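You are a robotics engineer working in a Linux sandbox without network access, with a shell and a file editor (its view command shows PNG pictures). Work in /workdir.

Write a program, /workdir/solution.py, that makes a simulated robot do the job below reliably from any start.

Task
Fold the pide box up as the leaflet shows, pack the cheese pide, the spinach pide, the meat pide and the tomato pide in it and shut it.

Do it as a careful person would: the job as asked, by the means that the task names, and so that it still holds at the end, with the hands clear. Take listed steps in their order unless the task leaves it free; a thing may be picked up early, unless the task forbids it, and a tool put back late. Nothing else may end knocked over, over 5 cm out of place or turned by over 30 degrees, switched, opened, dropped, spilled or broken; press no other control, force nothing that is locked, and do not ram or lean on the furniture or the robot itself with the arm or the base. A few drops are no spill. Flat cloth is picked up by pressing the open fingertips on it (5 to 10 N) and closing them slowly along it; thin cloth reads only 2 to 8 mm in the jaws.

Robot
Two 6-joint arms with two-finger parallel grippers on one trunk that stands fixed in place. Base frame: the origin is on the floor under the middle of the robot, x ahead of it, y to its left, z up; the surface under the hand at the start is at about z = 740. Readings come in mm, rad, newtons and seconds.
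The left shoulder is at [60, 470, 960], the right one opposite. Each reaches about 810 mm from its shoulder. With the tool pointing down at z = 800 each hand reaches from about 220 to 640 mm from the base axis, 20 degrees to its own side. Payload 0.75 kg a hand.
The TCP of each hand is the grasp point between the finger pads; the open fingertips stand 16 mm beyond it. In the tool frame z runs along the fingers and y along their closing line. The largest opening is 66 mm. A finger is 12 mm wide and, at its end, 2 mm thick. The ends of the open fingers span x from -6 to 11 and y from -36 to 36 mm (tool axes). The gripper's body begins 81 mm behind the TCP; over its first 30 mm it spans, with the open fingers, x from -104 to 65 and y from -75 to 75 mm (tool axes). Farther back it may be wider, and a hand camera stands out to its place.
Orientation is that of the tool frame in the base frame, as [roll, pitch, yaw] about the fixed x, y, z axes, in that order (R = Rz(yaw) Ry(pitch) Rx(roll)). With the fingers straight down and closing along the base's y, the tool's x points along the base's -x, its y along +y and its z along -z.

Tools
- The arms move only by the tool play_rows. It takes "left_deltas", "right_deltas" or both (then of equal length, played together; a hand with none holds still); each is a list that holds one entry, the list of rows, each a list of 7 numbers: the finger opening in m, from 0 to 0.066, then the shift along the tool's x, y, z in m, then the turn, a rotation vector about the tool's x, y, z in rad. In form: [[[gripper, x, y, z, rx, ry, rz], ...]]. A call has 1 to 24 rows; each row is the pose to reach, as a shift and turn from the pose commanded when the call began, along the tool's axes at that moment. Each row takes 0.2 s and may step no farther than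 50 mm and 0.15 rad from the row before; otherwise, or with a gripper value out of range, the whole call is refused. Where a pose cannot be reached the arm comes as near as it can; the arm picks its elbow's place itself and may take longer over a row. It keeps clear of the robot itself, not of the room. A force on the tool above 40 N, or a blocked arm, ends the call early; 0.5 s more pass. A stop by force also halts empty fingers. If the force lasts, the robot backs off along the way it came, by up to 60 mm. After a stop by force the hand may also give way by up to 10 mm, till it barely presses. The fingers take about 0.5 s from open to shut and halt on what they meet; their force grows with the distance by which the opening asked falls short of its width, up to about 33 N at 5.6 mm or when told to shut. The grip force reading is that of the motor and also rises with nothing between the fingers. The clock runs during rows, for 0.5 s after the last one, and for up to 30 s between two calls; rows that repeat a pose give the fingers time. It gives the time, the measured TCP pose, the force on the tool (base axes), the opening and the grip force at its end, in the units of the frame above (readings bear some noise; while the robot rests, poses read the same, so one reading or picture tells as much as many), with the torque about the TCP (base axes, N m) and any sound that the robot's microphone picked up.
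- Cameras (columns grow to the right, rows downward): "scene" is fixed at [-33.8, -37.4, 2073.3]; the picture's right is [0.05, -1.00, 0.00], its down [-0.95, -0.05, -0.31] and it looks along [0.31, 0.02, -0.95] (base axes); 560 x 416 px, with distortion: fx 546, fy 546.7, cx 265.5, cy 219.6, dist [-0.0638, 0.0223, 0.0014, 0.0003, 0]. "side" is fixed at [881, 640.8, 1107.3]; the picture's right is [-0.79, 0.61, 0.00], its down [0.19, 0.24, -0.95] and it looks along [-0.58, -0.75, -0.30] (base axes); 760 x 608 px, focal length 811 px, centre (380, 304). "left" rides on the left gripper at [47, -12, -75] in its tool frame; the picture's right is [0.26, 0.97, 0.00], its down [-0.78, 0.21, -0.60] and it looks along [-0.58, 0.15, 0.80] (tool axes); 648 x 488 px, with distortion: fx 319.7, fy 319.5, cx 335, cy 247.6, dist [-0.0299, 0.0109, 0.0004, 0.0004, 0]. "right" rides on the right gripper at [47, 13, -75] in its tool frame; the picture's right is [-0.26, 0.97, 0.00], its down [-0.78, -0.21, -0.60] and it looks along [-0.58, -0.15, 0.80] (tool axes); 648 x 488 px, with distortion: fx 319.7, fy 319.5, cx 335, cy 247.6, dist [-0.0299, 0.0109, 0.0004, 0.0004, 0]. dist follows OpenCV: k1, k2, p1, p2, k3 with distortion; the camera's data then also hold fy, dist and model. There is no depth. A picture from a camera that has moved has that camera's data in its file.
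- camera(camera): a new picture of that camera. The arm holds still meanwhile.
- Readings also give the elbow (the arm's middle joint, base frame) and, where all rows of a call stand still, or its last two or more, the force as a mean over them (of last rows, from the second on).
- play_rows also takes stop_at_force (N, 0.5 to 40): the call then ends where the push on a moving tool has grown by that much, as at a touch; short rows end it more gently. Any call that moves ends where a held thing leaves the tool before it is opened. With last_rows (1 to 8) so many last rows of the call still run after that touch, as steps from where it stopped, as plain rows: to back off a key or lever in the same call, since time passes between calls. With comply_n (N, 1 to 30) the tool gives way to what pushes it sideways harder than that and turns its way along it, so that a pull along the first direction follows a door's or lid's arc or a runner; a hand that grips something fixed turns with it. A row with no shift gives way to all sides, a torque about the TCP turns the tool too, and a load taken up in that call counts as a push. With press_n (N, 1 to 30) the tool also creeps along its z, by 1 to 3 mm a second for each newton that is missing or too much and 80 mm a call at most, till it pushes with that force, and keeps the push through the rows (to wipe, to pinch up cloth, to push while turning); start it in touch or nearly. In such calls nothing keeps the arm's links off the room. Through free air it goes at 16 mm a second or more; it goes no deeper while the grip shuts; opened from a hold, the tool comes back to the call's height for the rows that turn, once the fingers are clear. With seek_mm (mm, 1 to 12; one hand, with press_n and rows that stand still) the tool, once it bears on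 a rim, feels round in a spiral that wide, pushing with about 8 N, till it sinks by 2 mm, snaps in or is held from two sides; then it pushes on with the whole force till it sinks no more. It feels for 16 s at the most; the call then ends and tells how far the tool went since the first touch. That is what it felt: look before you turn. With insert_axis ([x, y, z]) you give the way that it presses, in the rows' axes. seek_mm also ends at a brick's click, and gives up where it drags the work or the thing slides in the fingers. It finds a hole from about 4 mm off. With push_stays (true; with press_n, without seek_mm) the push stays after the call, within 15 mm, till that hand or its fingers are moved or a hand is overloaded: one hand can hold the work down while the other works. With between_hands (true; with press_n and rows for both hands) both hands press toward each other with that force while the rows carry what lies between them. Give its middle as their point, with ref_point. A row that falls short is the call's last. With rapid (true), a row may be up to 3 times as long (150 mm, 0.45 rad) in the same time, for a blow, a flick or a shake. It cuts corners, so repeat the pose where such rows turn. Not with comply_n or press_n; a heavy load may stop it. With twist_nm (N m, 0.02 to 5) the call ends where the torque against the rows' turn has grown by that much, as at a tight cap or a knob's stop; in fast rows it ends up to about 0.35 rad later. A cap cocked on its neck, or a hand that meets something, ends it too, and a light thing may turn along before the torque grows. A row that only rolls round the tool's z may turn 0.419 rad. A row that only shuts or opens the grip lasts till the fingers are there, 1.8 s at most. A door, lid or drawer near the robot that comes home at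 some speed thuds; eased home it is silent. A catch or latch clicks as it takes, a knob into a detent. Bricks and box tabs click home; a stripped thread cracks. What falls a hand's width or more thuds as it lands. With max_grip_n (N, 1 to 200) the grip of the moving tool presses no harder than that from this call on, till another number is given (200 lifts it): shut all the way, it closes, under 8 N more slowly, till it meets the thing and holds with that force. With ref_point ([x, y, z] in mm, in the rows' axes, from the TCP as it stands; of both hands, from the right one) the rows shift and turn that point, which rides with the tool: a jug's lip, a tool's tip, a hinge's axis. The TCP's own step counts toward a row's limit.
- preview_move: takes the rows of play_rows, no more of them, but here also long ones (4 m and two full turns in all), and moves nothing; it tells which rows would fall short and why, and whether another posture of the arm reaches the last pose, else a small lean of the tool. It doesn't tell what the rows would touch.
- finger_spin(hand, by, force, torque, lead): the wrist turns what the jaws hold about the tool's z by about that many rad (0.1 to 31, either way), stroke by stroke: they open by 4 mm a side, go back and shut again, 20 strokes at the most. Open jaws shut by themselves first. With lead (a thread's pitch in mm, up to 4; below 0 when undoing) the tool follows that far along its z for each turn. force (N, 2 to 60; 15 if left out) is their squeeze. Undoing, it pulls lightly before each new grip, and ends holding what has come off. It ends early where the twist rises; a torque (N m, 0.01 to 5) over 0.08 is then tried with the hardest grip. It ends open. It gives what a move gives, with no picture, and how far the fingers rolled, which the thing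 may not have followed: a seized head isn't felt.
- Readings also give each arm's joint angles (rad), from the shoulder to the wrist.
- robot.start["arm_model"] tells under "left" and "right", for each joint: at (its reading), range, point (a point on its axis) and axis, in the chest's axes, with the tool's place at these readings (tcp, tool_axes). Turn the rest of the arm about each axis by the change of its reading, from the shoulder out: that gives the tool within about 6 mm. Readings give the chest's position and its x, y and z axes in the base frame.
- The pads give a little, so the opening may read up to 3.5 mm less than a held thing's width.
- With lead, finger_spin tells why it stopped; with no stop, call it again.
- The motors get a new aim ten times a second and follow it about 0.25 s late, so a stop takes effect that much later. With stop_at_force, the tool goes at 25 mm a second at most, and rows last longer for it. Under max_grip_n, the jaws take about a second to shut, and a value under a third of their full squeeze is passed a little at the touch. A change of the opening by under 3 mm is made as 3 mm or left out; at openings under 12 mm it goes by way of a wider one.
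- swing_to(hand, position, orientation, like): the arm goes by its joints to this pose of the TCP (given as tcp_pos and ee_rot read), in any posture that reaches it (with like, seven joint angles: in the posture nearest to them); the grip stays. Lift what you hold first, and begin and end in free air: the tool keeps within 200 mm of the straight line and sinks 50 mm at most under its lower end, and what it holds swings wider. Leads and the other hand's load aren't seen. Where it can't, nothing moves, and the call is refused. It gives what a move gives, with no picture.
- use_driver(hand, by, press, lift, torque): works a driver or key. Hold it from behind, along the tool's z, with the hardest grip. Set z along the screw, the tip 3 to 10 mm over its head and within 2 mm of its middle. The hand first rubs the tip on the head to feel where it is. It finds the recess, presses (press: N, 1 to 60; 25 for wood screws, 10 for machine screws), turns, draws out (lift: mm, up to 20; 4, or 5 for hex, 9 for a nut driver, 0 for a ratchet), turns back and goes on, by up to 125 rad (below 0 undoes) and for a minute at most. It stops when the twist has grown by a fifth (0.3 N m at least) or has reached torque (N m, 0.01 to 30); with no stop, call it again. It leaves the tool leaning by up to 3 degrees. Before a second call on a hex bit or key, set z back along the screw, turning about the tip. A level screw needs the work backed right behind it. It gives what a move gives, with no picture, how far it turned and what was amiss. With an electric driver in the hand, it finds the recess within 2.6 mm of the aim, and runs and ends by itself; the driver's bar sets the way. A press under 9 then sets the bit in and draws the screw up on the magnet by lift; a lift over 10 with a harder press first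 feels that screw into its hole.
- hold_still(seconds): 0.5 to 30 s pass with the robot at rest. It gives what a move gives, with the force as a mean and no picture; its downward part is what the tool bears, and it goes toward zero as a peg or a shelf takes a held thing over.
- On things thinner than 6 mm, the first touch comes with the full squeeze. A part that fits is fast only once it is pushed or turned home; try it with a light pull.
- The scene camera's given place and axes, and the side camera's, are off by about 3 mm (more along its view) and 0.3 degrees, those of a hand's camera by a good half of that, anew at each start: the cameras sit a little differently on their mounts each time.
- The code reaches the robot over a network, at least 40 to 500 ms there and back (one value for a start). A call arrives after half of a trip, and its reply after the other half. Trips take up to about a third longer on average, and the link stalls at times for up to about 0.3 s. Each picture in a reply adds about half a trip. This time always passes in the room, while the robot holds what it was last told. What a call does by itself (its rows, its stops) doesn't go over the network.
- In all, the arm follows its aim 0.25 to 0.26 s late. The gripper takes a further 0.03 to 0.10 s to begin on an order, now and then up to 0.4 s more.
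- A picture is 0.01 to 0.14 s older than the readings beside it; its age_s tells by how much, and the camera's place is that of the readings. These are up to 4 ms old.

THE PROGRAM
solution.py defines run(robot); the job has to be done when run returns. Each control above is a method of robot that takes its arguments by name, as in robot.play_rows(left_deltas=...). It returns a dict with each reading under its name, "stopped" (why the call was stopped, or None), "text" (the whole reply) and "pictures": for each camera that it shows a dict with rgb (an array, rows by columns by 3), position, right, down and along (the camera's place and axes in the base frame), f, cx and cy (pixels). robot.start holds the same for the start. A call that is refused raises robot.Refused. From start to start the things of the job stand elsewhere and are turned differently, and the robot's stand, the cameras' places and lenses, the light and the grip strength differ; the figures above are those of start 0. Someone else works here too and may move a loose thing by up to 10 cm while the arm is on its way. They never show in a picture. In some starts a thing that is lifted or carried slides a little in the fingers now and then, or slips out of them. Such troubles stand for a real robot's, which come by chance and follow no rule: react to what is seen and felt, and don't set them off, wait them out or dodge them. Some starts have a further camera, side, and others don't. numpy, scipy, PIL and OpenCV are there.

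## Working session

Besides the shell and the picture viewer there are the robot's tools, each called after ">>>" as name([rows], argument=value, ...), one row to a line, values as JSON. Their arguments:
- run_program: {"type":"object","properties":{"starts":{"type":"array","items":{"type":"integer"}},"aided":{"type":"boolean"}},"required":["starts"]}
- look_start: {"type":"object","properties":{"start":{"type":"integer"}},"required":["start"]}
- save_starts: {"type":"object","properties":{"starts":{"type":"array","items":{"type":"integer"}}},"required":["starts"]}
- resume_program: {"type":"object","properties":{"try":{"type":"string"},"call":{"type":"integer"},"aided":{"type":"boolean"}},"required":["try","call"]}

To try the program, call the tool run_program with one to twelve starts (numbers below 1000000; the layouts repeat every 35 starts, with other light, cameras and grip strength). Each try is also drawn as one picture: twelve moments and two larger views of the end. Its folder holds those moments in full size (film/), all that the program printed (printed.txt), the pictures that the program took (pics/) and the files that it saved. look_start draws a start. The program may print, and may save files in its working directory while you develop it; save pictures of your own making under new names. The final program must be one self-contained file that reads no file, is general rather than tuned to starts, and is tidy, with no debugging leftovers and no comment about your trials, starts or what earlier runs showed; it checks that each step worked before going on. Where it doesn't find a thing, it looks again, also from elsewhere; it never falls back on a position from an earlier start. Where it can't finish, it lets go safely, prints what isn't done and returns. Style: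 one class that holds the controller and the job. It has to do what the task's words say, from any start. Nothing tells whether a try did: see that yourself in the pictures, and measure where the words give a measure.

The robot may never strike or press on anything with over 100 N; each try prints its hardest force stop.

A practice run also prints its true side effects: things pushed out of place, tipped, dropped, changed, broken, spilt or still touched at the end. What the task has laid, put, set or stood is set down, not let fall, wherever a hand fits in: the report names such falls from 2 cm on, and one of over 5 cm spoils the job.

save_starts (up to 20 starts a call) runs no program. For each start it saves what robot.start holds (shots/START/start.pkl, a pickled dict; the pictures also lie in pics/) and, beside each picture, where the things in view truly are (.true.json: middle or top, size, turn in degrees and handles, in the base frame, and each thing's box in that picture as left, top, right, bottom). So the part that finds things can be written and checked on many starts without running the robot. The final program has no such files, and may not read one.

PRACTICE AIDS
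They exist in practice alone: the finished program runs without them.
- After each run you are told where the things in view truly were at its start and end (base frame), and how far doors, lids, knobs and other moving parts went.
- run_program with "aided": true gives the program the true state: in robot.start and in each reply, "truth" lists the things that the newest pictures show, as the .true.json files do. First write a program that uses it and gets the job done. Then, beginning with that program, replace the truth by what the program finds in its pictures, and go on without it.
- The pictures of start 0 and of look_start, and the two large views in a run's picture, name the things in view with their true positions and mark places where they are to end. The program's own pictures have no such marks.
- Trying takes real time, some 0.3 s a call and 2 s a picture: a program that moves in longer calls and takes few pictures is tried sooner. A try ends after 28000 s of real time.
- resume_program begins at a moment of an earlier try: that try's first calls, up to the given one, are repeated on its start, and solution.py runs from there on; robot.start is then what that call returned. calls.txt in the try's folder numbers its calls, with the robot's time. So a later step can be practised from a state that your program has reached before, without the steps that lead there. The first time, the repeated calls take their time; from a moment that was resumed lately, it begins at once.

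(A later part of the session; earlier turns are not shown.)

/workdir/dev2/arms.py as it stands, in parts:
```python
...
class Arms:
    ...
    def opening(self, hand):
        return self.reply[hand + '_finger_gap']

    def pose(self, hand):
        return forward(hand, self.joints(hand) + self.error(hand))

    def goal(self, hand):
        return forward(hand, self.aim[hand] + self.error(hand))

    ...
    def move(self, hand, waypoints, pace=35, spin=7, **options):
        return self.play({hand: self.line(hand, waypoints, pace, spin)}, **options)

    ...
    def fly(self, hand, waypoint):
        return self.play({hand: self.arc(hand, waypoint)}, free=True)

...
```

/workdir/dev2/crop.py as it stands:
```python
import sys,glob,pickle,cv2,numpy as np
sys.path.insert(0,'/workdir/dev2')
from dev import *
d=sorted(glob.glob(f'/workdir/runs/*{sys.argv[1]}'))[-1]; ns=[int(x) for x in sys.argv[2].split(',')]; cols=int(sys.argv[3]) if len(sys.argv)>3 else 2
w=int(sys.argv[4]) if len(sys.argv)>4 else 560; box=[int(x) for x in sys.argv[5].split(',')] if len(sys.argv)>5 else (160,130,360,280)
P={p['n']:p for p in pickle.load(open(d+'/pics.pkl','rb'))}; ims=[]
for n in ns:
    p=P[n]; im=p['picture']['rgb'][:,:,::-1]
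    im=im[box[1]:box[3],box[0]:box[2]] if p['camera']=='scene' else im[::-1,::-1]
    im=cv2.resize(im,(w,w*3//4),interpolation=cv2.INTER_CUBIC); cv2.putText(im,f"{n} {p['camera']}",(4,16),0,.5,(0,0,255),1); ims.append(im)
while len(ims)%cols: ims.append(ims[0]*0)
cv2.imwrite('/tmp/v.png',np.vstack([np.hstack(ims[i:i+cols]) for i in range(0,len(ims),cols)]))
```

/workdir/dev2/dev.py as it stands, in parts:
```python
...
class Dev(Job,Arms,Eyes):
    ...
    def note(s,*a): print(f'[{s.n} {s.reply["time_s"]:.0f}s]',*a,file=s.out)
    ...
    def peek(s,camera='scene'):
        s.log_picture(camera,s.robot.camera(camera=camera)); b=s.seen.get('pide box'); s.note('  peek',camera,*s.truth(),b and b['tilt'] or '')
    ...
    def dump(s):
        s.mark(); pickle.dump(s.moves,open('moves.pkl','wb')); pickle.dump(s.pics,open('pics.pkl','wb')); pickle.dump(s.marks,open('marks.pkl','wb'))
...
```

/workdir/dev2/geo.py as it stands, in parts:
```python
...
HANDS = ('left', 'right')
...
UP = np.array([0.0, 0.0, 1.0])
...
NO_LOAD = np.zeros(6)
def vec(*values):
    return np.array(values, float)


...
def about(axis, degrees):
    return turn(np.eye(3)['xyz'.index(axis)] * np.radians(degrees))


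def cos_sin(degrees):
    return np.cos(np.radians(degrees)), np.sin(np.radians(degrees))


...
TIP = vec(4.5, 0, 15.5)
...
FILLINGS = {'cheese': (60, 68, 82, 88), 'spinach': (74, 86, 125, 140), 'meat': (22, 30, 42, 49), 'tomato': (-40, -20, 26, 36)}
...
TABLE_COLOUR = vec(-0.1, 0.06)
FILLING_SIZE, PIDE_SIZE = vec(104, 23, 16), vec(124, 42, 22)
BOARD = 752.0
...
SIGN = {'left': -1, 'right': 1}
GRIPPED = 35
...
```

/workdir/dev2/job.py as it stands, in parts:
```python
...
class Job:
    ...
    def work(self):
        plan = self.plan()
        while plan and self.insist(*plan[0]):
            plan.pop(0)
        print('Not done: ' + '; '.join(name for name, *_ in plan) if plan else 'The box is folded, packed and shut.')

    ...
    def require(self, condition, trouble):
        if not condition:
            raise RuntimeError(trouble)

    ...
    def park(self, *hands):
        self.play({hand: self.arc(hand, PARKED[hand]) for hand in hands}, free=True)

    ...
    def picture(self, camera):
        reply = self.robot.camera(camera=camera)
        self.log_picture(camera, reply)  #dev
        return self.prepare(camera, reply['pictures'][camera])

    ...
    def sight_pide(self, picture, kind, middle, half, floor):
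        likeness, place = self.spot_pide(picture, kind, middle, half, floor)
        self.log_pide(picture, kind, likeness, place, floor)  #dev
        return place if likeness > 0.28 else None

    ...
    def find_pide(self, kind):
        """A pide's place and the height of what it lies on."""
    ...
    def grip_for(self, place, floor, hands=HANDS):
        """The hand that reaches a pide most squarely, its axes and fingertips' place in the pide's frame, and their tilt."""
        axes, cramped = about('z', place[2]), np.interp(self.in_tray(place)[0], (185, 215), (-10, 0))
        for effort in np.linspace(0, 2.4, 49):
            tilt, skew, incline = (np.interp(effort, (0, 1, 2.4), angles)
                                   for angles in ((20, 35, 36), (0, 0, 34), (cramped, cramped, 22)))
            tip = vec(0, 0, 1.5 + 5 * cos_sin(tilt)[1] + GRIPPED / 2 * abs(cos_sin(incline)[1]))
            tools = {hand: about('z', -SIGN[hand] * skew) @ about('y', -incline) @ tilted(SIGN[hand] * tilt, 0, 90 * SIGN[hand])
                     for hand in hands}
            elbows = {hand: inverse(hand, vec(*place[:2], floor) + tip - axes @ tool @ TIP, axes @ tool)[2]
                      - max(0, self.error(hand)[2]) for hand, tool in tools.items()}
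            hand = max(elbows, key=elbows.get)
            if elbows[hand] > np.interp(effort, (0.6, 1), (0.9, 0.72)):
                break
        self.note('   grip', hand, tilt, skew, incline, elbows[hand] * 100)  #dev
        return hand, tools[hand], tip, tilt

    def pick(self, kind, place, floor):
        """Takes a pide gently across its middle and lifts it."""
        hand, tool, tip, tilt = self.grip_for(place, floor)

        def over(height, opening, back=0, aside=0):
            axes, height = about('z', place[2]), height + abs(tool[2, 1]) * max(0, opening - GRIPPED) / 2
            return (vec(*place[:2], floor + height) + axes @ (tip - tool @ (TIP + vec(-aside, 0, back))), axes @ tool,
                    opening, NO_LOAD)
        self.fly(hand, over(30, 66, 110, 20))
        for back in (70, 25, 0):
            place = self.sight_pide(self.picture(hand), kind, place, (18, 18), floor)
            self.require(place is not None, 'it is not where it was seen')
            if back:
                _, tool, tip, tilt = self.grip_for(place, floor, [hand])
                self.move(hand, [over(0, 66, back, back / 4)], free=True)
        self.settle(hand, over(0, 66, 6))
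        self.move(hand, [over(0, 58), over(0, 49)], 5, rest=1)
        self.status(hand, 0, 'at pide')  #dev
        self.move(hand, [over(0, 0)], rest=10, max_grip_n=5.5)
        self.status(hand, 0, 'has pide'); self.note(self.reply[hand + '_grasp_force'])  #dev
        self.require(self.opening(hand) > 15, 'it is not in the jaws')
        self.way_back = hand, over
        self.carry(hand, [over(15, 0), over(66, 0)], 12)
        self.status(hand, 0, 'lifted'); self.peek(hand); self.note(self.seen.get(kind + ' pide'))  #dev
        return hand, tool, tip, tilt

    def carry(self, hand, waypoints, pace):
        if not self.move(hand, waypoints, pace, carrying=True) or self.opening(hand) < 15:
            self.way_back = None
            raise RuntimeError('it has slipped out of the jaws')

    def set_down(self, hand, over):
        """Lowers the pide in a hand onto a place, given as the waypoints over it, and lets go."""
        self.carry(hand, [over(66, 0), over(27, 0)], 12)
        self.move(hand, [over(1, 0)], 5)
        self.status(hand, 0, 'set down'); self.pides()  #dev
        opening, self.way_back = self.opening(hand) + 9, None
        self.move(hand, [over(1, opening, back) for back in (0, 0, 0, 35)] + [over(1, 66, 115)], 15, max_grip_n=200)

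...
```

```bash
cd /workdir/runs; grep -E "pide spinach|spinach pide|^\[[0-9]+ [0-9]+s\] [0-9.]+$|true spinach" 073_start21/out.txt | cut -c1-330; for s in 29 2 6; do grep -E "^\[[0-9]+ [0-9]+s\] [0-9.]+$" 073_start$s/out.txt | tr '\n' ' '; echo; done;  for s in 1 3 5 7 8; do grep -E "^\[[0-9]+ [0-9]+s\] [0-9.]+$" 068_start$s/out.txt | tr '\n' ' '; echo; done; ls 073_start21
```

```text
[16 30s]   pide spinach scene 0.88 floor 752 [619. -49.   2.] in box [262.5 103.1  -1.6] err [2. 2. 1.] ([752.0, 773.0], 0)
[18 33s]   pide spinach right 0.83 floor 752 [620. -55.   2.] in box [263.1  97.1  -1.6] err [ 3. -4.  1.] ([752.0, 773.0], 0)
[20 34s]   pide spinach right 0.76 floor 752 [619. -59.   1.] in box [261.9  93.1  -2.6] err [ 2. -8.  0.] ([752.0, 773.0], 0)
[22 36s]   pide spinach right 0.67 floor 752 [617. -63.   0.] in box [259.6  89.3  -3.6] err [  0. -12.  -1.] ([752.0, 773.0], 0)
[25 42s] 3.9
[27 44s] {'name': 'spinach pide', 'centre': [618.0, -56.0, 809.0], 'size': [124.0, 42.0, 21.0], 'yaw': -111.0, 'tilt': 53, 'foot_top_z': [752.0, 867.0]}
[29 46s] {'name': 'spinach pide', 'centre': [465.0, -66.0, 817.0], 'size': [124.0, 42.0, 21.0], 'yaw': -123.0, 'tilt': 67, 'foot_top_z': [755.0, 879.0]}
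[47 73s] 3.8
[58 90s]   pide spinach scene 0.80 floor 752 [626. -40. -24.] in box [270.1 111.7 -27.6] err [2. 1. 1.] ([752.0, 773.0], 0)
[60 93s]   pide spinach right 0.75 floor 752 [624. -45. -23.] in box [267.8 106.8 -26.6] err [ 0. -4.  2.] ([752.0, 773.0], 0)
[62 95s]   pide spinach right 0.73 floor 752 [619. -52. -25.] in box [262.3 100.1 -28.6] err [ -5. -11.   0.] ([752.0, 773.0], 0)
[64 96s]   pide spinach right 0.69 floor 752 [618. -55. -25.] in box [261.1  97.2 -28.6] err [ -6. -14.   0.] ([752.0, 773.0], 0)
[69 104s] 3.7
[71 106s] {'name': 'spinach pide', 'centre': [621.0, -47.0, 806.0], 'size': [124.0, 42.0, 21.0], 'yaw': -126.0, 'tilt': 50, 'foot_top_z': [752.0, 861.0]}
[73 108s] {'name': 'spinach pide', 'centre': [472.0, -57.0, 814.0], 'size': [124.0, 42.0, 21.0], 'yaw': -141.0, 'tilt': 62, 'foot_top_z': [752.0, 876.0]}
[91 134s] 3.7
[27 46s] 3.6 [49 78s] 5.4 [71 111s] 4.0 [91 142s] 4.1 
[25 42s] 3.8 [46 71s] 3.0 [66 100s] 3.2 [86 129s] 3.6 
[27 46s] 3.3 [48 78s] 2.3 [70 111s] 3.4 [92 144s] 3.7 
[341 661s] 3.7 [370 710s] 3.6 [401 762s] 4.0 [430 808s] 5.1 
[273 494s] 4.6 [303 542s] 4.2 [334 592s] 3.9 [365 638s] 3.0 
[285 567s] 2.8 [314 621s] 7.2 [344 675s] 4.6 [374 726s] 9.7 
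[283 621s] 3.1 [314 682s] 2.5 [343 740s] 2.2 [373 795s] 2.0 
[340 613s] 2.4 [370 662s] 2.9 [399 711s] 3.1 [428 756s] 3.2 
calls.txt
film
film.png
fit_001_scene.jpg
fit_014_left.jpg
fit_014_right.jpg
marks.pkl
moves.pkl
out.txt
pics
pics.pkl
printed.txt
solution.py
```

View /workdir/runs/073_start21/film.png

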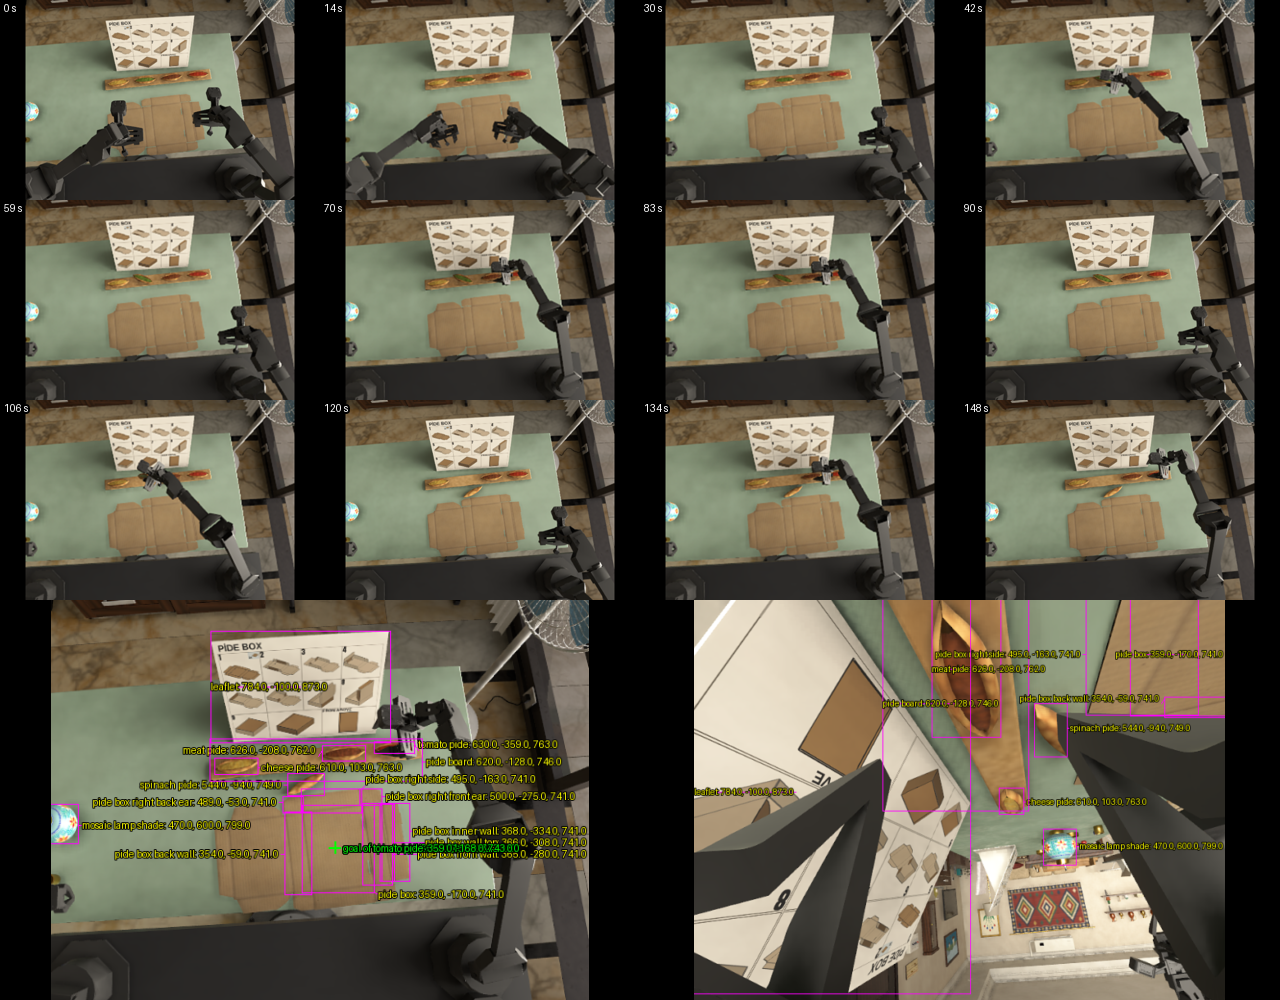

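```bash
cd /workdir/runs; for d in 068_start? 073_start*; do echo $d; grep -E "  pide .*floor 752|'name'" $d/out.txt | sed -E "s/  +/ /g; s/\[ /[/g" | sed -E "s/.*pide ([a-z]{3})[a-z]* (s|l|r)[a-z]* ([0-9.]+) floor.*err (\[[^]]*\]).*/\1 \2 \3 \4/; s/.*'yaw': ([-0-9.]*).*'tilt': ([0-9]*).*/TILT \2#/" | tr '\n' ' ' | tr '#' '\n' | sed 's/\. /,/g; s/\.\]/]/g'; echo; done | grep . | cut -c1-170; python /workdir/dev2/crop.py 073_start21 18,20,22,27 2 480
```

```text
068_start1
che s 0.84 [1,-1,0] che l 0.78 [0,3,0] che l 0.62 [-1,6,0] che l 0.60 [-1,5,0] TILT 1
 spi s 0.89 [2,-2,0] spi l 0.55 [2,4,0] spi l 0.45 [1,5,0] spi l 0.44 [0,5,0] TILT 1
 mea s 0.80 [2,0,0] mea r 0.84 [4,-1,0] mea r 0.84 [3,-1,0] mea r 0.85 [3,-1,0] TILT 1
 tom s 0.83 [1,0,0] tom r 0.86 [3,0,0] tom r 0.84 [2,-2,0] tom r 0.85 [3,-1,0] TILT 1
 
068_start3
che s 0.86 [-7,-4,0] che l 0.73 [-6,2,0] che l 0.59 [-7,4,-1] che l 0.52 [-7,4,-1] TILT 5
 spi s 0.88 [-8,-2,0] spi l 0.77 [-7,2,0] spi l 0.62 [-7,3,0] spi l 0.59 [-8,2,0] TILT 0
 mea s 0.69 [-8,0,0] mea r 0.87 [-9,1,0] mea r 0.84 [-8,2,0] mea r 0.82 [-9,1,0] TILT 1
 tom s 0.73 [-8,0,0] tom r 0.86 [-8,1,0] tom r 0.87 [-8,0,0] tom r 0.86 [-9,-1,-1] TILT 0
 
068_start5
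che s 0.86 [3,-5,-1] che l 0.81 [3,2,-1] che l 0.64 [3,2,-1] che l 0.59 [3,2,-1] TILT 0
 spi s 0.90 [2,-3,-1] spi l 0.65 [2,1,-1] spi l 0.51 [2,2,-1] spi l 0.47 [2,3,-1] TILT 0
 mea s 0.81 [1,-2,-1] mea r 0.89 [0,-4,-1] mea r 0.89 [0,-6,0] mea r 0.83 [-1,-6,0] TILT 0
 tom s 0.79 [-1,-3,-1] tom r 0.89 [-1,-3,-1] tom r 0.90 [-1,-4,-1] tom r 0.89 [-1,-4,-1] TILT 1
 
068_start6
che s 0.85 [4,-5,0] che l 0.73 [4,2,-1] che l 0.61 [4,2,0] che l 0.54 [4,2,0] TILT 0
 spi s 0.83 [2,-4,0] spi l 0.73 [-2,3,-1] spi l 0.58 [-3,4,0] spi l 0.53 [-3,5,0] spi s 0.18 [18,40,-9] spi l 0.15 [-174,-70,-11] spi l 0.21 [-185,-127,-14] spi r 0.17 [-
068_start7
che s 0.76 [1,1,0] che l 0.73 [0,7,0] che l 0.61 [0,7,0] che l 0.59 [0,6,1] TILT 1
 spi s 0.80 [4,5,0] spi l 0.73 [1,7,0] spi l 0.61 [2,7,1] spi l 0.57 [2,7,1] TILT 1
 mea s 0.58 [4,7,1] mea r 0.87 [2,4,1] mea r 0.87 [2,3,1] mea r 0.86 [2,3,1] TILT 1
 tom s 0.75 [5,5,1] tom r 0.88 [4,5,1] tom r 0.90 [5,5,1] tom r 0.89 [5,5,1] TILT 0
 
068_start8
che s 0.85 [1,-6,0] che l 0.81 [1,0,0] che l 0.66 [0,1,0] che l 0.62 [0,1,0] TILT 0
 spi s 0.87 [0,-3,0] spi l 0.56 [0,0,0] spi l 0.47 [0,3,0] spi l 0.45 [0,2,0] TILT 0
 mea s 0.77 [-1,-1,1] mea r 0.89 [0,-4,0] mea r 0.85 [-1,-6,1] mea r 0.83 [-1,-5,0] TILT 1
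 tom s 0.79 [-1,-2,0] tom r 0.87 [0,-5,0] tom r 0.83 [-1,-7,0] tom r 0.84 [-1,-6,0] TILT 0
 
073_start2
spi s 0.78 [-8,0,1] spi l 0.68 [-5,1,0] spi l 0.59 [-4,3,1] spi l 0.57 [-5,5,1] TILT 12
 TILT 25
 mea s 0.68 [-5,3,1] mea r 0.84 [-5,-3,1] mea r 0.80 [-6,-4,1] mea r 0.76 [-6,-4,0] TILT 2
 TILT 15
 spi s 0.75 [-9,3,1] spi l 0.72 [-6,3,0] spi l 0.67 [-6,6,0] spi l 0.62 [-7,9,0] TILT 1
 TILT 15
 mea s 0.69 [-6,2,2] mea r 0.86 [-5,-3,1] mea r 0.83 [-7,-5,1] mea r 0.78 [-7,-5,1] TILT 2
 TILT 16
 
073_start21
spi s 0.88 [2,2,1] spi r 0.83 [3,-4,1] spi r 0.76 [2,-8,0] spi r 0.67 [0,-12,-1] TILT 53
 TILT 67
 mea s 0.59 [5,5,1] mea r 0.89 [6,-2,1] mea r 0.85 [6,-5,1] mea r 0.80 [7,-5,1] TILT 1
 TILT 15
 spi s 0.80 [2,1,1] spi r 0.75 [0,-4,2] spi r 0.73 [-5,-11,0] spi r 0.69 [-6,-14,0] TILT 50
 TILT 62
 mea s 0.58 [4,7,1] mea r 0.88 [7,-1,1] mea r 0.84 [5,-5,1] mea r 0.75 [6,-6,1] TILT 1
 TILT 15
 
073_start29
spi s 0.88 [5,5,1] spi l 0.54 [4,13,0] spi l 0.38 [5,14,1] spi l 0.31 [4,14,0] TILT 0
 TILT 15
 mea s 0.75 [7,8,1] mea r 0.80 [5,-1,2] mea r 0.76 [5,-1,2] mea r 0.71 [5,-3,2] TILT 1
 TILT 15
 spi s 0.89 [5,6,1] spi l 0.55 [5,13,1] spi l 0.39 [5,14,2] spi l 0.30 [5,13,2] TILT 1
 TILT 15
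 mea s 0.76 [7,8,1] mea r 0.82 [6,-3,3] mea r 0.79 [5,-4,3] mea r 0.75 [5,-6,3] TILT 1
 TILT 15
 
073_start6
spi s 0.84 [3,-2,0] spi l 0.57 [3,6,0] spi l 0.42 [3,7,0] spi l 0.40 [2,8,1] TILT 1
 TILT 44
 mea s 0.74 [2,2,1] mea r 0.84 [0,-5,0] mea r 0.80 [-1,-7,0] mea r 0.72 [-2,-9,-1] TILT 0
 TILT 15
 spi s 0.83 [2,-1,-1] spi l 0.59 [2,6,-1] spi l 0.42 [1,9,0] spi l 0.39 [1,9,-1] TILT 1
 TILT 15
 mea s 0.76 [2,2,0] mea r 0.85 [0,-6,0] mea r 0.82 [-1,-7,0] mea r 0.74 [-2,-11,0] TILT 2
 TILT 15
 
```

View /tmp/v.png

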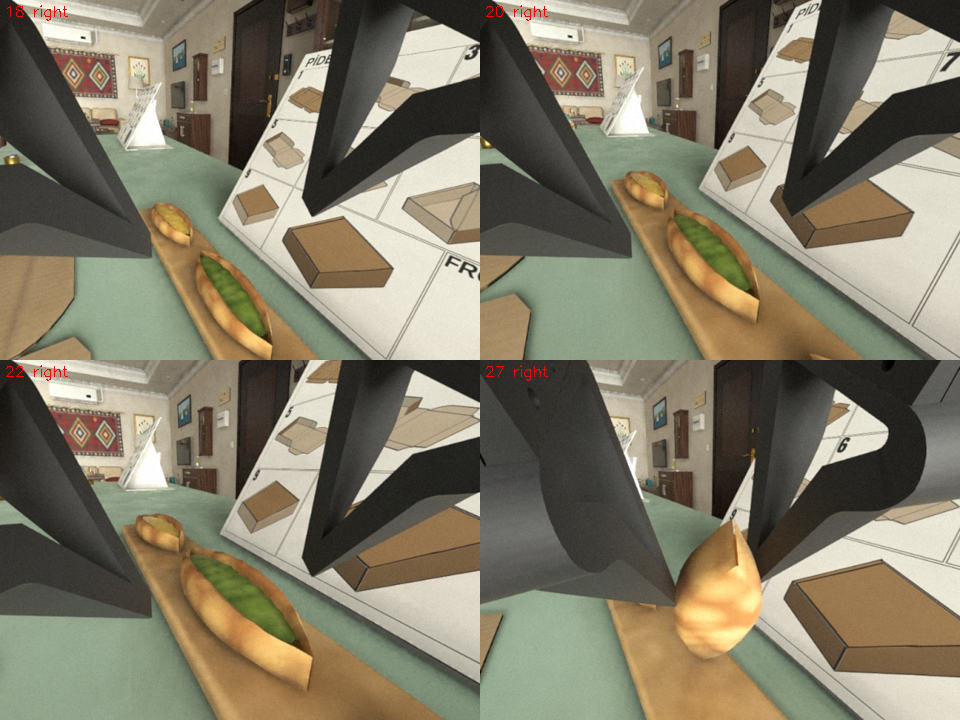

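```bash
cd /workdir/runs; grep -E -B4 "has pide" 073_start29/out.txt | sed -E "s/  +/ /g; s/\[ /[/g" | grep -vE "^--| pide [a-z]+ [lr]|grip" | cut -c1-130;  grep -E -B4 "has pide" 073_start6/out.txt | sed -E "s/  +/ /g; s/\[ /[/g" | grep -vE "^--| pide [a-z]+ [lr]|grip" | cut -c1-130
```

```text
[25 41s] lost command left [-0.2 -8.7 17.8 0.2 -14.5 8.6]
[25 41s] CHECK left reach 0.72 line [26, 35, 756]
[26 43s] at pide left tip [230.4 42.6 21.8] err [2.1 -0.5 4.8] rot [-0.3 -0.2 0.2] F [-5. 5.2 0.9] gap 49.3
[26 43s] CHECK left reach 0.71 line [26, 35, 758]
[27 46s] has pide left tip [230.5 43. 20. ] err [2.2 -0.1 3.1] rot [-0.2 -0.3 0.4] F [0.3 -0.9 0.4] gap 34.6
[45 72s] settle right [1.2 0.5 0.5]
[46 73s] lost command right [-0.4 -18. 26.7 7.4 -16.7 -11.7]
[46 73s] settle right [-0.4 -0.9 3.8]
[48 75s] at pide right tip [189.6 -124.6 19.2] err [1.4 -1. -2.8] rot [0. 0.2 -0.1] F [-6.2 -1.6 -0.3] gap 49.0
[49 78s] has pide right tip [190.5 -124.2 18.7] err [2.2 -0.5 -1.7] rot [-0.3 0.1 -0. ] F [-1.8 -0.4 2.2] gap 37.8
[67 105s] lost command left [-0.9 12.5 -23.4 6.4 11.3 -7.1]
[67 105s] settle left [1.1 -0.9 -0.9]
[68 106s] settle left [-0.2 -0.5 1.3]
[70 108s] at pide left tip [226.9 41.9 22.2] err [-0.1 -0.7 5.1] rot [-0. 0. 0.] F [-4. 3. 0.] gap 49.3
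[71 111s] has pide left tip [228. 40.7 23. ] err [0.9 -1.8 6.1] rot [-0.4 -0.5 -0.3] F [1.9 -1.6 0.1] gap 34.6
[89 137s] settle right [0.2 -0.8 -0.1]
[90 138s] at pide right tip [187.6 -124.3 19.1] err [1.5 -0.5 -1.9] rot [0.4 -0.2 -0.1] F [-2.7 -0.7 -0.6] gap 48.6
[91 142s] has pide right tip [189. -124. 20.] err [2.8 -0.1 0.2] rot [0.2 -0.6 0.1] F [-1.3 -0.5 1.9] gap 36.7
[23 40s] settle left [2.1 -1.1 0.9]
[24 40s] settle left [0.9 -0.9 -0.7]
[26 43s] at pide left tip [276.4 101.6 19.1] err [1.4 -0.9 0.4] rot [0.2 0.2 -0. ] F [-2.6 3.4 0.7] gap 49.2
[27 46s] has pide left tip [275.5 100.7 17.8] err [0.5 -1.7 -0.2] rot [-0.1 -0. -0.1] F [1.8 -3.4 1.7] gap 35.8
[45 73s] settle right [0.5 -0.1 -1.4]
[46 74s] settle right [0.8 0.6 0.8]
[47 76s] at pide right tip [221.3 -57.7 21.2] err [2.6 1.5 2.5] rot [-0.1 -0.4 0.1] F [-1.5 -0.3 0.3] gap 49.2
[48 78s] has pide right tip [221.4 -58. 18.3] err [2.6 1.1 0.2] rot [0.1 -0.4 0.4] F [-7. 0.7 1.4] gap 36.6
[66 105s] settle left [-1.3 -0.8 -0.1]
[67 106s] settle left [-0.2 -1.3 0.5]
[69 108s] at pide left tip [274.6 101.3 21.8] err [0.3 0.8 4.1] rot [-0.3 -0.2 -0. ] F [-5.3 5.8 0.9] gap 49.0
[70 111s] has pide left tip [274.6 99.9 21.8] err [0.2 -0.5 4.4] rot [-0.5 -0.4 -0. ] F [0.5 0.3 2.2] gap 34.3
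[88 138s] settle right [-0.3 -0.1 -2.4]
[89 138s] settle right [1.9 0.7 5.6]
[91 141s] at pide right tip [218.7 -63.3 21.4] err [2.8 0.1 2.9] rot [0. -0.4 0.1] F [-8.5 0.1 1. ] gap 48.7
[92 144s] has pide right tip [219.7 -63.2 20.1] err [3.6 0.2 2.2] rot [0. -0.7 -0.1] F [-2.5 -0.7 2.5] gap 34.4
```

```bash
cd /workdir/dev2; python - <<'EOF'
s=open('job.py').read()
def rep(a,b):
    global s
    assert s.count(a)==1,(s.count(a),a)
    s=s.replace(a,b)
a=s.index("        self.fly(hand, over(30, 66, 110, 20))"); b=s.index("        self.status(hand, 0, 'has pide')")
s=s[:a]+'''        self.fly(hand, over(30, 66, 110, 20))
        for back in (70, 25, 9):
            place = self.sight_across(hand, kind, place, floor)
            if back > 10:
                _, tool, tip, tilt = self.grip_for(place, floor, [hand])
            self.move(hand, [over(0, 66, back, back / 4 * (back > 10))], 15 + back / 3, free=True)
        height = 1.5
        for _ in range(3):
            self.move(hand, [over(height, 55)], 5)
            high = self.pose(hand)[0][2] - over(0, 55)[0][2]
            self.note('      high', high)  #dev
            if high < 1.2:
                break
            height -= high
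        self.status(hand, 0, 'at pide')  #dev
        self.move(hand, [over(height, 0)], rest=10, max_grip_n=5)
'''+s[b:]
rep('''    def pick(self, kind, place, floor):
''','''    def sight_across(self, hand, kind, place, floor):
        """A pide's place, bettered across its length by a hand's camera, whose flat view tells little along it."""
        seen = self.sight_pide(self.picture(hand), kind, place, (28, 28), floor)
        self.require(seen is not None and np.linalg.norm((seen - place)[:2]) < 22, 'it is not where it was seen')
        across = vec(*cos_sin(seen[2]))
        return vec(*(place[:2] + across * ((seen - place)[:2] @ across)), seen[2])

    def pick(self, kind, place, floor):
''')
rep("""            hand = max(elbows, key=elbows.get)
""","""            hand = max(elbows, key=elbows.get)
""")
rep("""            tip = vec(0, 0, 1.5 + 5 * cos_sin(tilt)[1] + GRIPPED / 2 * abs(cos_sin(incline)[1]))
""","""            tips = {hand: vec(0, SIGN[hand] * tilt / 12, 1.5 + 5 * cos_sin(tilt)[1] + GRIPPED / 2 * abs(cos_sin(incline)[1]))
                    for hand in hands}
""")
rep("vec(*place[:2], floor) + tip - axes @ tool @ TIP, axes @ tool)[2]","vec(*place[:2], floor) + axes @ (tips[hand] - tool @ TIP), axes @ tool)[2]")
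rep("return hand, tools[hand], tip, tilt\n\n    def sight_across","return hand, tools[hand], tips[hand], tilt\n\n    def sight_across")
open('job.py','w').write(s)
g=open('geo.py').read()
g=g.replace("vec(104, 23, 16)","vec(104, 23, 13.5)")
open('geo.py','w').write(g)
EOF
cat > ../solution.py <<'EOF'
import sys; sys.path.insert(0,'/workdir/dev2')
from dev import *
class T(Dev):
    def status(s,h,f=0,tag=''):
        Dev.status(s,h,f,tag)
        if tag=='at pide' and s.touch:
            p,R=s.goal(h)
            def low():
                P,R=s.pose(h); return min((P+R@vec(x,k*s.opening(h)/2,14.83))[2] for x in (-.65,9.5) for k in (-1,1))-BOARD
            z=[low()]
            for d in (4,8,12):
                s.move(h,[(p-d*UP,R,50,NO_LOAD)],4); z.append(low())
            s.note('TOUCH',h,np.array(z),'x',p[0].round())
            s.move(h,[(p+8*UP,R,55,NO_LOAD)],4); s.move(h,[(p,R,55,NO_LOAD)],4)
    def trial(s,kind,touch):
        s.touch=touch
        s.park(*HANDS)
        place,floor=s.find_pide(kind)
        hand,tool,tip,tilt=s.pick(kind,place,floor)
        hand,over=s.way_back
        p,R,o,l=over(66,0)
        s.carry(hand,[(p+vec(-150,0,10),about('x',-SIGN[hand]*(tilt-20))@R,0,l)],25)
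        s.status(hand,0,'carried'); s.peek(hand); s.note(s.seen.get(kind+' pide'))
        s.carry(hand,[over(66,0)],25)
        s.set_down(hand,over)
    def plan(s):
        return [('find',s.find_blank),('cal',s.calibrate)]+[(f'try {k}',s.trial,k,0) for k in ('spinach','meat')]+[(f'try {k}',s.trial,k,1) for k in FILLINGS]
def run(robot):
    a=T(robot)
    try: a.work()
    finally: a.dump()
EOF
cat > p.sh <<'EOF'
#!/bin/bash
for d in /workdir/runs/$1*; do echo $d; grep -E "  pide .*floor 752|'name'|high|TOUCH|has pide|SETB" $d/out.txt | sed -E "s/  +/ /g; s/\[ /[/g" | sed -E "s/.*pide ([a-z]{3})[a-z]* (s)[a-z]* ([0-9.]+) floor.*err (\[[^]]*\]).*/#\1 \4/; s/.*pide ([a-z]{3})[a-z]* (l|r)[a-z]* ([0-9.]+) floor.*err (\[[^]]*\]).*/\2\4/; s/.*'yaw': ([-0-9.]*).*'tilt': ([0-9]*).*/T\2/; s/.*high (-?[0-9]*\.[0-9]).*/h\1/; s/.*TOUCH [a-z]*/TOUCH/; s/.*has pide.*gap/gap/" | tr '\n' ' ' | tr '#' '\n' | sed 's/\. /,/g; s/\.\]/]/g'; echo; done | grep . | cut -c1-190
EOF
chmod +x p.sh
```

```text
(no output)
```

>>> run_program(starts=[21,29,32], aided=true)

```text
start 21: the program ran to its end; ended at 222 s after 157 calls; force stops 0; side effects: none; picture: runs/074_start21/film.png
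truly, at the start (base frame, mm): pide box middle [359.0, -170.0, 741.0], turned 3.0 degrees; cheese pide middle [610.0, 103.0, 763.0], turned -84.0 degrees; pide box inside top [359.0, -168.0, 743.0], turned 3.0 degrees; spinach pide middle [617.0, -51.0, 762.0], turned -89.0 degrees; meat pide middle [623.0, -205.0, 762.0], turned -85.0 degrees; tomato pide middle [630.0, -359.0, 763.0], turned -90.0 degrees; pide box wall top middle [366.0, -308.0, 741.0], turned to -0.0 degrees (shut 90.0, open 0.0); pide box front wall middle [365.0, -280.0, 741.0], turned to -0.0 degrees (shut 90.0, open 0.0); pide box inner wall middle [368.0, -334.0, 741.0], turned to -0.0 degrees (shut 90.0, open 0.0); pide box left front ear middle [229.0, -289.0, 741.0], turned to -0.0 degrees (shut 90.0, open 0.0); pide box right front ear middle [500.0, -275.0, 741.0], turned to -0.0 degrees (shut 90.0, open 0.0); pide box left side middle [224.0, -176.0, 741.0], turned to 0.0 degrees (shut 90.0, open 0.0); pide box right side middle [495.0, -163.0, 741.0], turned to 0.0 degrees (shut 90.0, open 0.0); pide box lid middle [348.0, 46.0, 741.0], turned to 0.0 degrees (shut 90.0, open 0.0); pide box left lid wing middle [223.0, 43.0, 741.0], turned to 0.0 degrees (shut 90.0, open 0.0); pide box back wall middle [354.0, -59.0, 741.0], turned to -0.0 degrees (shut 90.0, open 0.0)
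truly, at the end (base frame, mm): pide box middle [359.0, -170.0, 741.0], turned 3.0 degrees; cheese pide middle [609.0, 103.0, 763.0], turned -82.0 degrees; pide box inside top [359.0, -168.0, 743.0], turned 3.0 degrees; spinach pide middle [617.0, -51.0, 762.0], turned -104.0 degrees; meat pide middle [624.0, -208.0, 762.0], turned -89.0 degrees; tomato pide middle [631.0, -359.0, 763.0], turned -92.0 degrees; pide box right front ear middle [500.0, -275.0, 741.0], turned to -0.0 degrees (shut 90.0, open 0.0); pide box inner wall middle [368.0, -334.0, 741.0], turned to -0.0 degrees (shut 90.0, open 0.0); pide box wall top middle [366.0, -308.0, 741.0], turned to -0.0 degrees (shut 90.0, open 0.0); pide board middle [620.0, -128.0, 746.0], turned -87.0 degrees; pide box right side middle [495.0, -163.0, 741.0], turned to 0.0 degrees (shut 90.0, open 0.0); pide box front wall middle [365.0, -280.0, 741.0], turned to -0.0 degrees (shut 90.0, open 0.0); mosaic lamp shade middle [470.0, 600.0, 799.0], turned -90.0 degrees; leaflet middle [784.0, -100.0, 873.0], turned -90.0 degrees; pide box lid flap middle [343.0, 147.0, 741.0], turned to 0.0 degrees (shut 90.0, open 0.0); brass shade ring middle [400.0, 720.0, 747.0], turned -90.0 degrees
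truly, parts that move: pide box wall top turns from 90 (shut) to 0 (open) degrees: -0 at the start, -0 to -0 on the way, -0 at the end; pide box front wall turns from 90 (shut) to 0 (open) degrees: -0 at the start, -0 to -0 on the way, -0 at the end; pide box inner wall turns from 90 (shut) to 0 (open) degrees: -0 at the start, -0 to -0 on the way, -0 at the end; pide box left front ear turns from 90 (shut) to 0 (open) degrees: -0 at the start, -0 to -0 on the way, -0 at the end; pide box right front ear turns from 90 (shut) to 0 (open) degrees: -0 at the start, -0 to -0 on the way, -0 at the end; pide box left side turns from 90 (shut) to 0 (open) degrees: 0 at the start, 0 to 0 on the way, 0 at the end; pide box right side turns from 90 (shut) to 0 (open) degrees: 0 at the start, 0 to 0 on the way, 0 at the end; pide box lid turns from 90 (shut) to 0 (open) degrees: 0 at the start, 0 to 0 on the way, 0 at the end
The box is folded, packed and shut.

start 29: the program ran to its end; ended at 333 s after 226 calls; force stops 0; side effects: none; picture: runs/074_start29/film.png
truly, at the start (base frame, mm): pide box middle [402.0, -2.0, 741.0], turned 18.0 degrees; cheese pide middle [594.0, 255.0, 763.0], turned -82.0 degrees; pide box inside top [401.0, 0.0, 743.0], turned 18.0 degrees; spinach pide middle [608.0, 102.0, 762.0], turned -87.0 degrees; meat pide middle [621.0, -52.0, 762.0], turned -83.0 degrees; tomato pide middle [635.0, -205.0, 763.0], turned -88.0 degrees; pide box inner wall middle [452.0, -159.0, 741.0], turned to -0.0 degrees (shut 90.0, open 0.0); pide box wall top middle [444.0, -134.0, 741.0], turned to -0.0 degrees (shut 90.0, open 0.0); pide box front wall middle [435.0, -108.0, 741.0], turned to -0.0 degrees (shut 90.0, open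 0.0); pide box left front ear middle [307.0, -150.0, 741.0], turned to -0.0 degrees (shut 90.0, open 0.0); pide box right front ear middle [565.0, -68.0, 741.0], turned to -0.0 degrees (shut 90.0, open 0.0); pide box left side middle [273.0, -43.0, 741.0], turned to 0.0 degrees (shut 90.0, open 0.0); pide box lid middle [336.0, 204.0, 741.0], turned to 0.0 degrees (shut 90.0, open 0.0); pide box back wall middle [368.0, 104.0, 741.0], turned to -0.0 degrees (shut 90.0, open 0.0); pide box left lid wing middle [216.0, 169.0, 741.0], turned to 0.0 degrees (shut 90.0, open 0.0); pide box left back ear middle [239.0, 62.0, 741.0], turned to 0.0 degrees (shut 90.0, open 0.0)
truly, at the end (base frame, mm): pide box middle [402.0, -2.0, 741.0], turned 18.0 degrees; cheese pide middle [590.0, 256.0, 763.0], turned -79.0 degrees; pide box inside top [401.0, 0.0, 743.0], turned 18.0 degrees; spinach pide middle [608.0, 104.0, 762.0], turned -86.0 degrees; meat pide middle [619.0, -68.0, 762.0], turned -111.0 degrees; tomato pide middle [632.0, -208.0, 763.0], turned -89.0 degrees; pide box inner wall middle [452.0, -159.0, 741.0], turned to -0.0 degrees (shut 90.0, open 0.0); pide box right front ear middle [565.0, -68.0, 741.0], turned to -0.0 degrees (shut 90.0, open 0.0); pide box wall top middle [444.0, -134.0, 741.0], turned to -0.0 degrees (shut 90.0, open 0.0); pide box front wall middle [435.0, -108.0, 741.0], turned to -0.0 degrees (shut 90.0, open 0.0); pide box lid flap middle [306.0, 300.0, 741.0], turned to 0.0 degrees (shut 90.0, open 0.0); pide board middle [614.0, 25.0, 746.0], turned -85.0 degrees; leaflet middle [786.0, 31.0, 873.0], turned -90.0 degrees; pide box right side middle [531.0, 39.0, 741.0], turned to 0.0 degrees (shut 90.0, open 0.0); pide box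 left front ear middle [307.0, -150.0, 741.0], turned to -0.0 degrees (shut 90.0, open 0.0); pide box lid middle [336.0, 204.0, 741.0], turned to 0.0 degrees (shut 90.0, open 0.0)
truly, parts that move: pide box inner wall turns from 90 (shut) to 0 (open) degrees: -0 at the start, -0 to -0 on the way, -0 at the end; pide box wall top turns from 90 (shut) to 0 (open) degrees: -0 at the start, -0 to -0 on the way, -0 at the end; pide box front wall turns from 90 (shut) to 0 (open) degrees: -0 at the start, -0 to -0 on the way, -0 at the end; pide box left front ear turns from 90 (shut) to 0 (open) degrees: -0 at the start, -0 to -0 on the way, -0 at the end; pide box right front ear turns from 90 (shut) to 0 (open) degrees: -0 at the start, -0 to -0 on the way, -0 at the end; pide box left side turns from 90 (shut) to 0 (open) degrees: 0 at the start, 0 to 0 on the way, 0 at the end; pide box lid turns from 90 (shut) to 0 (open) degrees: 0 at the start, 0 to 0 on the way, 0 at the end; pide box back wall turns from 90 (shut) to 0 (open) degrees: -0 at the start, -0 to -0 on the way, -0 at the end
Could not try meat: it has slipped out of the jaws
Could not try meat: it has slipped out of the jaws
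Could not try meat: it has slipped out of the jaws
The box is folded, packed and shut.

start 32: the program ran to its end; ended at 221 s after 155 calls; force stops 0; side effects: none; picture: runs/074_start32/film.png
truly, at the start (base frame, mm): pide box middle [299.0, 101.0, 741.0], turned -6.0 degrees; cheese pide middle [587.0, 307.0, 763.0], turned -88.0 degrees; pide box inside top [299.0, 103.0, 743.0], turned -6.0 degrees; spinach pide middle [585.0, 153.0, 762.0], turned -93.0 degrees; meat pide middle [583.0, -1.0, 762.0], turned -89.0 degrees; tomato pide middle [580.0, -155.0, 763.0], turned -94.0 degrees; pide box back wall middle [311.0, 211.0, 741.0], turned to -0.0 degrees (shut 90.0, open 0.0); pide box right back ear middle [445.0, 196.0, 741.0], turned to 0.0 degrees (shut 90.0, open 0.0); pide box lid middle [322.0, 316.0, 741.0], turned to 0.0 degrees (shut 90.0, open 0.0); pide box right side middle [434.0, 86.0, 741.0], turned to 0.0 degrees (shut 90.0, open 0.0); pide box right lid wing middle [447.0, 306.0, 741.0], turned to 0.0 degrees (shut 90.0, open 0.0); pide box inner wall middle [281.0, -63.0, 741.0], turned to -0.0 degrees (shut 90.0, open 0.0); pide box wall top middle [284.0, -36.0, 741.0], turned to -0.0 degrees (shut 90.0, open 0.0); pide box front wall middle [287.0, -9.0, 741.0], turned to -0.0 degrees (shut 90.0, open 0.0); pide box right front ear middle [421.0, -25.0, 741.0], turned to -0.0 degrees (shut 90.0, open 0.0); pide box left back ear middle [176.0, 225.0, 741.0], turned to 0.0 degrees (shut 90.0, open 0.0)
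truly, at the end (base frame, mm): pide box middle [299.0, 101.0, 741.0], turned -6.0 degrees; cheese pide middle [587.0, 308.0, 763.0], turned -87.0 degrees; pide box inside top [299.0, 103.0, 743.0], turned -6.0 degrees; spinach pide middle [584.0, 154.0, 762.0], turned -91.0 degrees; meat pide middle [584.0, 2.0, 762.0], turned -106.0 degrees; tomato pide middle [578.0, -154.0, 763.0], turned -94.0 degrees; pide box right front ear middle [421.0, -25.0, 741.0], turned to -0.0 degrees (shut 90.0, open 0.0); pide box lid flap middle [333.0, 417.0, 741.0], turned to 0.0 degrees (shut 90.0, open 0.0); pide board middle [583.0, 76.0, 746.0], turned -91.0 degrees; pide box left lid wing middle [198.0, 333.0, 741.0], turned to 0.0 degrees (shut 90.0, open 0.0); pide box lid middle [322.0, 316.0, 741.0], turned to 0.0 degrees (shut 90.0, open 0.0); leaflet middle [734.0, 82.0, 873.0], turned -89.0 degrees; pide box right side middle [434.0, 86.0, 741.0], turned to 0.0 degrees (shut 90.0, open 0.0); pide box inner wall middle [281.0, -63.0, 741.0], turned to -0.0 degrees (shut 90.0, open 0.0); pide box right lid wing middle [447.0, 306.0, 741.0], turned to 0.0 degrees (shut 90.0, open 0.0); pide box wall top middle [284.0, -36.0, 741.0], turned to -0.0 degrees (shut 90.0, open 0.0)
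truly, parts that move: pide box back wall turns from 90 (shut) to 0 (open) degrees: -0 at the start, -0 to -0 on the way, -0 at the end; pide box right back ear turns from 90 (shut) to 0 (open) degrees: 0 at the start, 0 to 0 on the way, 0 at the end; pide box lid turns from 90 (shut) to 0 (open) degrees: 0 at the start, 0 to 0 on the way, 0 at the end; pide box right side turns from 90 (shut) to 0 (open) degrees: 0 at the start, 0 to 0 on the way, 0 at the end; pide box right lid wing turns from 90 (shut) to 0 (open) degrees: 0 at the start, 0 to 0 on the way, 0 at the end; pide box inner wall turns from 90 (shut) to 0 (open) degrees: -0 at the start, -0 to -0 on the way, -0 at the end; pide box wall top turns from 90 (shut) to 0 (open) degrees: -0 at the start, -0 to -0 on the way, -0 at the end; pide box front wall turns from 90 (shut) to 0 (open) degrees: -0 at the start, -0 to -0 on the way, -0 at the end
The box is folded, packed and shut.
```

```bash
cd /workdir/dev2; ./p.sh 074
```

```text
/workdir/runs/074_start21
spi [4,2,1] r[6,-2,1] r[3.9 -3.9 0,] r[3.8 -5,0,] h1.0 gap 35.8 T0 T15 
mea [7,4,0] r[8,0,1] r[7.6 -2.9 1,] r[6.8 -0,1,] h1.9 h1.0 gap 35.8 T1 T15 
che [3,1,0] l[2,9,0] l[0.8 10,0,] l[0.8 10.9 0,] h0.7 TOUCH [2.7 1,-1.6 -1.9] x 611.0 gap 35.1 T0 T15 
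spi [5,1,1] r[5,-2,1] r[3.5 -7.1 2,] r[3.6 -8,2,] h1.1 TOUCH [3.2 2.1 -2.4 -3,] x 616.0 gap 36.4 T0 T15 
mea [6,5,2] r[7,1,1] r[5.8 -2,1,] r[6.4 -1,1,] h3.4 h-0.1 TOUCH [1.8 1.5 -1.3 -1.4] x 629.0 gap 36.4 T0 T15 
tom [7,6,1] r[7,1,1] r[6.9 -0,0,] r[6.9 -1,0,] h4.9 h1.1 TOUCH [2.9 -0.5 -0.5 -0.5] x 637.0 gap 35.7 T0 T12 
/workdir/runs/074_start29
spi [6,6,1] l[5,12,1] l[5.4 11,1,] l[5.8 11,1,] h1.1 gap 36.4 T1 T15 
mea [8,9,1] r[7,1,2] r[7.8 1.6 2,] r[8.7 -1.2 3,] h0.0 gap 37.4 [46 76s] SETBACK try meat it has slipped out of the jaws 
mea [8,8,1] r[7,0,2] r[7.4 -1.1 2,] r[7.8 -2.1 2,] h1.5 h-0.3 gap 40.7 T0 T15 
che [5,5,1] l[4,10,0] l[3.7 11,0,] l[3.6 11.9 0,] h1.8 h-0.9 TOUCH [1.1 -0.6 -1.2 -1,] x 599.0 gap 35.6 T0 T0 
spi [6,6,1] l[6,11,1] l[5.3 12,0,] l[5.7 12,1,] h-0.1 TOUCH [1.8 -0.4 -1.9 -1.2] x 613.0 gap 35.3 T1 T15 
mea [9,8,1] r[8,-1,2] r[8.4 -2.1 3,] r[8.5 -3.1 3,] h1.9 h-0.1 TOUCH [1.9 -1.4 -1,-0.9] x 621.0 gap 38.9 [143 216s] SETBACK try meat it has slipped out of the jaws 
mea [8,7,1] r[7,-1,3] r[8.1 -2,3,] r[8.3 -3,3,] h1.8 h0.5 TOUCH [2.6 -0,-1,-1.3] x 623.0 gap 38.5 [168 249s] SETBACK try meat it has slipped out of the jaws 
mea [8,7,2] r[7,-2,2] r[7.1 -3,2,] r[7.3 -4,2,] h1.3 h-1.4 TOUCH [0.4 -1.3 -1.2 -1,] x 625.0 gap 37.4 T32 T20 
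tom [9,7,1] r[5,0,1] r[5.6 -0.2 1,] r[5.3 -0.2 1,] h-0.2 TOUCH [1.8 0.4 1,0.6] x 638.0 gap 38.2 T0 T15 
/workdir/runs/074_start32
spi [3,-4,0] l[3,1,0] l[2.7 4,0,] l[3.3 3,-1,] h0.3 gap 35.7 T0 T11 
mea [2,-2,0] r[3,0,0] r[4,1,0] r[4.1 1,0,] h-0.0 gap 35.0 T2 T15 
che [5,-5,0] l[4,0,0] l[4.2 1,0,] l[4.4 1,0,] h1.0 TOUCH [3.2 -0.3 -3.5 -3.5] x 592.0 gap 36.1 T0 T0 
spi [3,-5,-1] l[3,1,-1] l[2.8 2,-1,] l[2.5 2,-1,] h1.2 h-0.6 TOUCH [1.3 -2.2 -2.1 -3.7] x 587.0 gap 35.3 T0 T11 
mea [2,-4,0] r[4,-1,0] r[4.4 -0.3 0,] r[4.7 -0.3 0,] h0.3 TOUCH [2.5 1.7 1.5 2,] x 582.0 gap 37.2 T0 T15 
tom [1,-3,1] r[1,0,0] r[0.8 -1,-1,] r[1.6 0,-1,] h0.3 TOUCH [2.5 2.3 2.3 1.9] x 580.0 gap 35.7 T0 T1 
```

```bash
cd /workdir/runs; grep -E "^\[(3[6-9]|4[0-9]|5[0-4]|13[89]|14[0-4]|16[3-9]) " 074_start29/out.txt | sed -E "s/  +/ /g; s/\[ /[/g; s/([0-9]\.[0-9])[0-9]+/\1/g" | cut -c1-170; python /workdir/dev2/crop.py 074_start29 37,39,41 3 420
```

```text
[36 61s] pide meat scene 0.7 floor 752 [629. -43. 8.] in box [194.7 -113.1 -10.2] err [8. 9. 1.] ([752.0, 773.0], 0)
[36 61s] bare 0.0
[36 61s] grip right 35.8 27.9 16.8 74.1
[38 65s] pide meat right 0.8 floor 752 [628. -51. 9.] in box [191.3 -120.4 -9.2] err [7. 1. 2.] ([752.0, 773.0], 0)
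[38 65s] grip right 35.7 26.7 15.6 72.4
[40 66s] pide meat right 0.7 floor 752 [628.8 -50.4 9. ] in box [192.2 -120. -9.2] err [7.8 1.6 2. ] ([752.0, 773.0], 0)
[40 66s] grip right 35.8 27.9 16.7 74.8
[42 68s] pide meat right 0.7 floor 752 [629.7 -53.2 10. ] in box [192.2 -123. -8.2] err [8.7 -1.2 3. ] ([752.0, 773.0], 0)
[44 70s] high 0.0
[44 70s] at pide right tip [193.7 -109.9 24.4] err [-0.3 0.2 -1.4] rot [-0.3 0.2 -0.1] F [-8.1 -3.1 0.6] gap 55.1
[45 74s] has pide right tip [196.9 -106.9 24.1] err [2.7 2.9 1. ] rot [0.4 -0.6 0.3] F [3.9 1.5 0.4] gap 37.4
[45 74s] 3.1
[46 76s] !! stopped in row 4 (right hand): the held thing left the tool; the commanded pose is now the measured one []
[46 76s] SETBACK try meat it has slipped out of the jaws
[49 80s] CHECK right reach 0.7 line [26, 41, 63]
[52 86s] swept [0. 0. 0.]
[53 86s] MARK setback 53 53
[139 207s] TOUCH right [1.9 -1.4 -1. -0.9] x 621.0
[142 213s] has pide right tip [196.5 -114.6 21.9] err [4.7 -0.5 1.3] rot [0.4 -1.2 0.3] F [3.7 1.7 -0.1] gap 38.9
[142 213s] 3.6
[143 216s] !! stopped in row 4 (right hand): the held thing left the tool; the commanded pose is now the measured one []
[143 216s] SETBACK try meat it has slipped out of the jaws
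[164 241s] TOUCH right [2.6 -0. -1. -1.3] x 623.0
[167 247s] has pide right tip [195.6 -121.3 22.7] err [3.6 -0.8 2.8] rot [0.1 -0.9 0.2] F [-1.8 -1.2 -0.2] gap 38.5
[167 247s] 3.0
[168 249s] !! stopped in row 5 (right hand): the held thing left the tool; the commanded pose is now the measured one []
[168 249s] SETBACK try meat it has slipped out of the jawsTraceback (most recent call last):
  File "/workdir/dev2/crop.py", line 8, in <module>
    p=P[n]; im=p['picture']['rgb'][:,:,::-1]
      ~^^^
KeyError: 37
```

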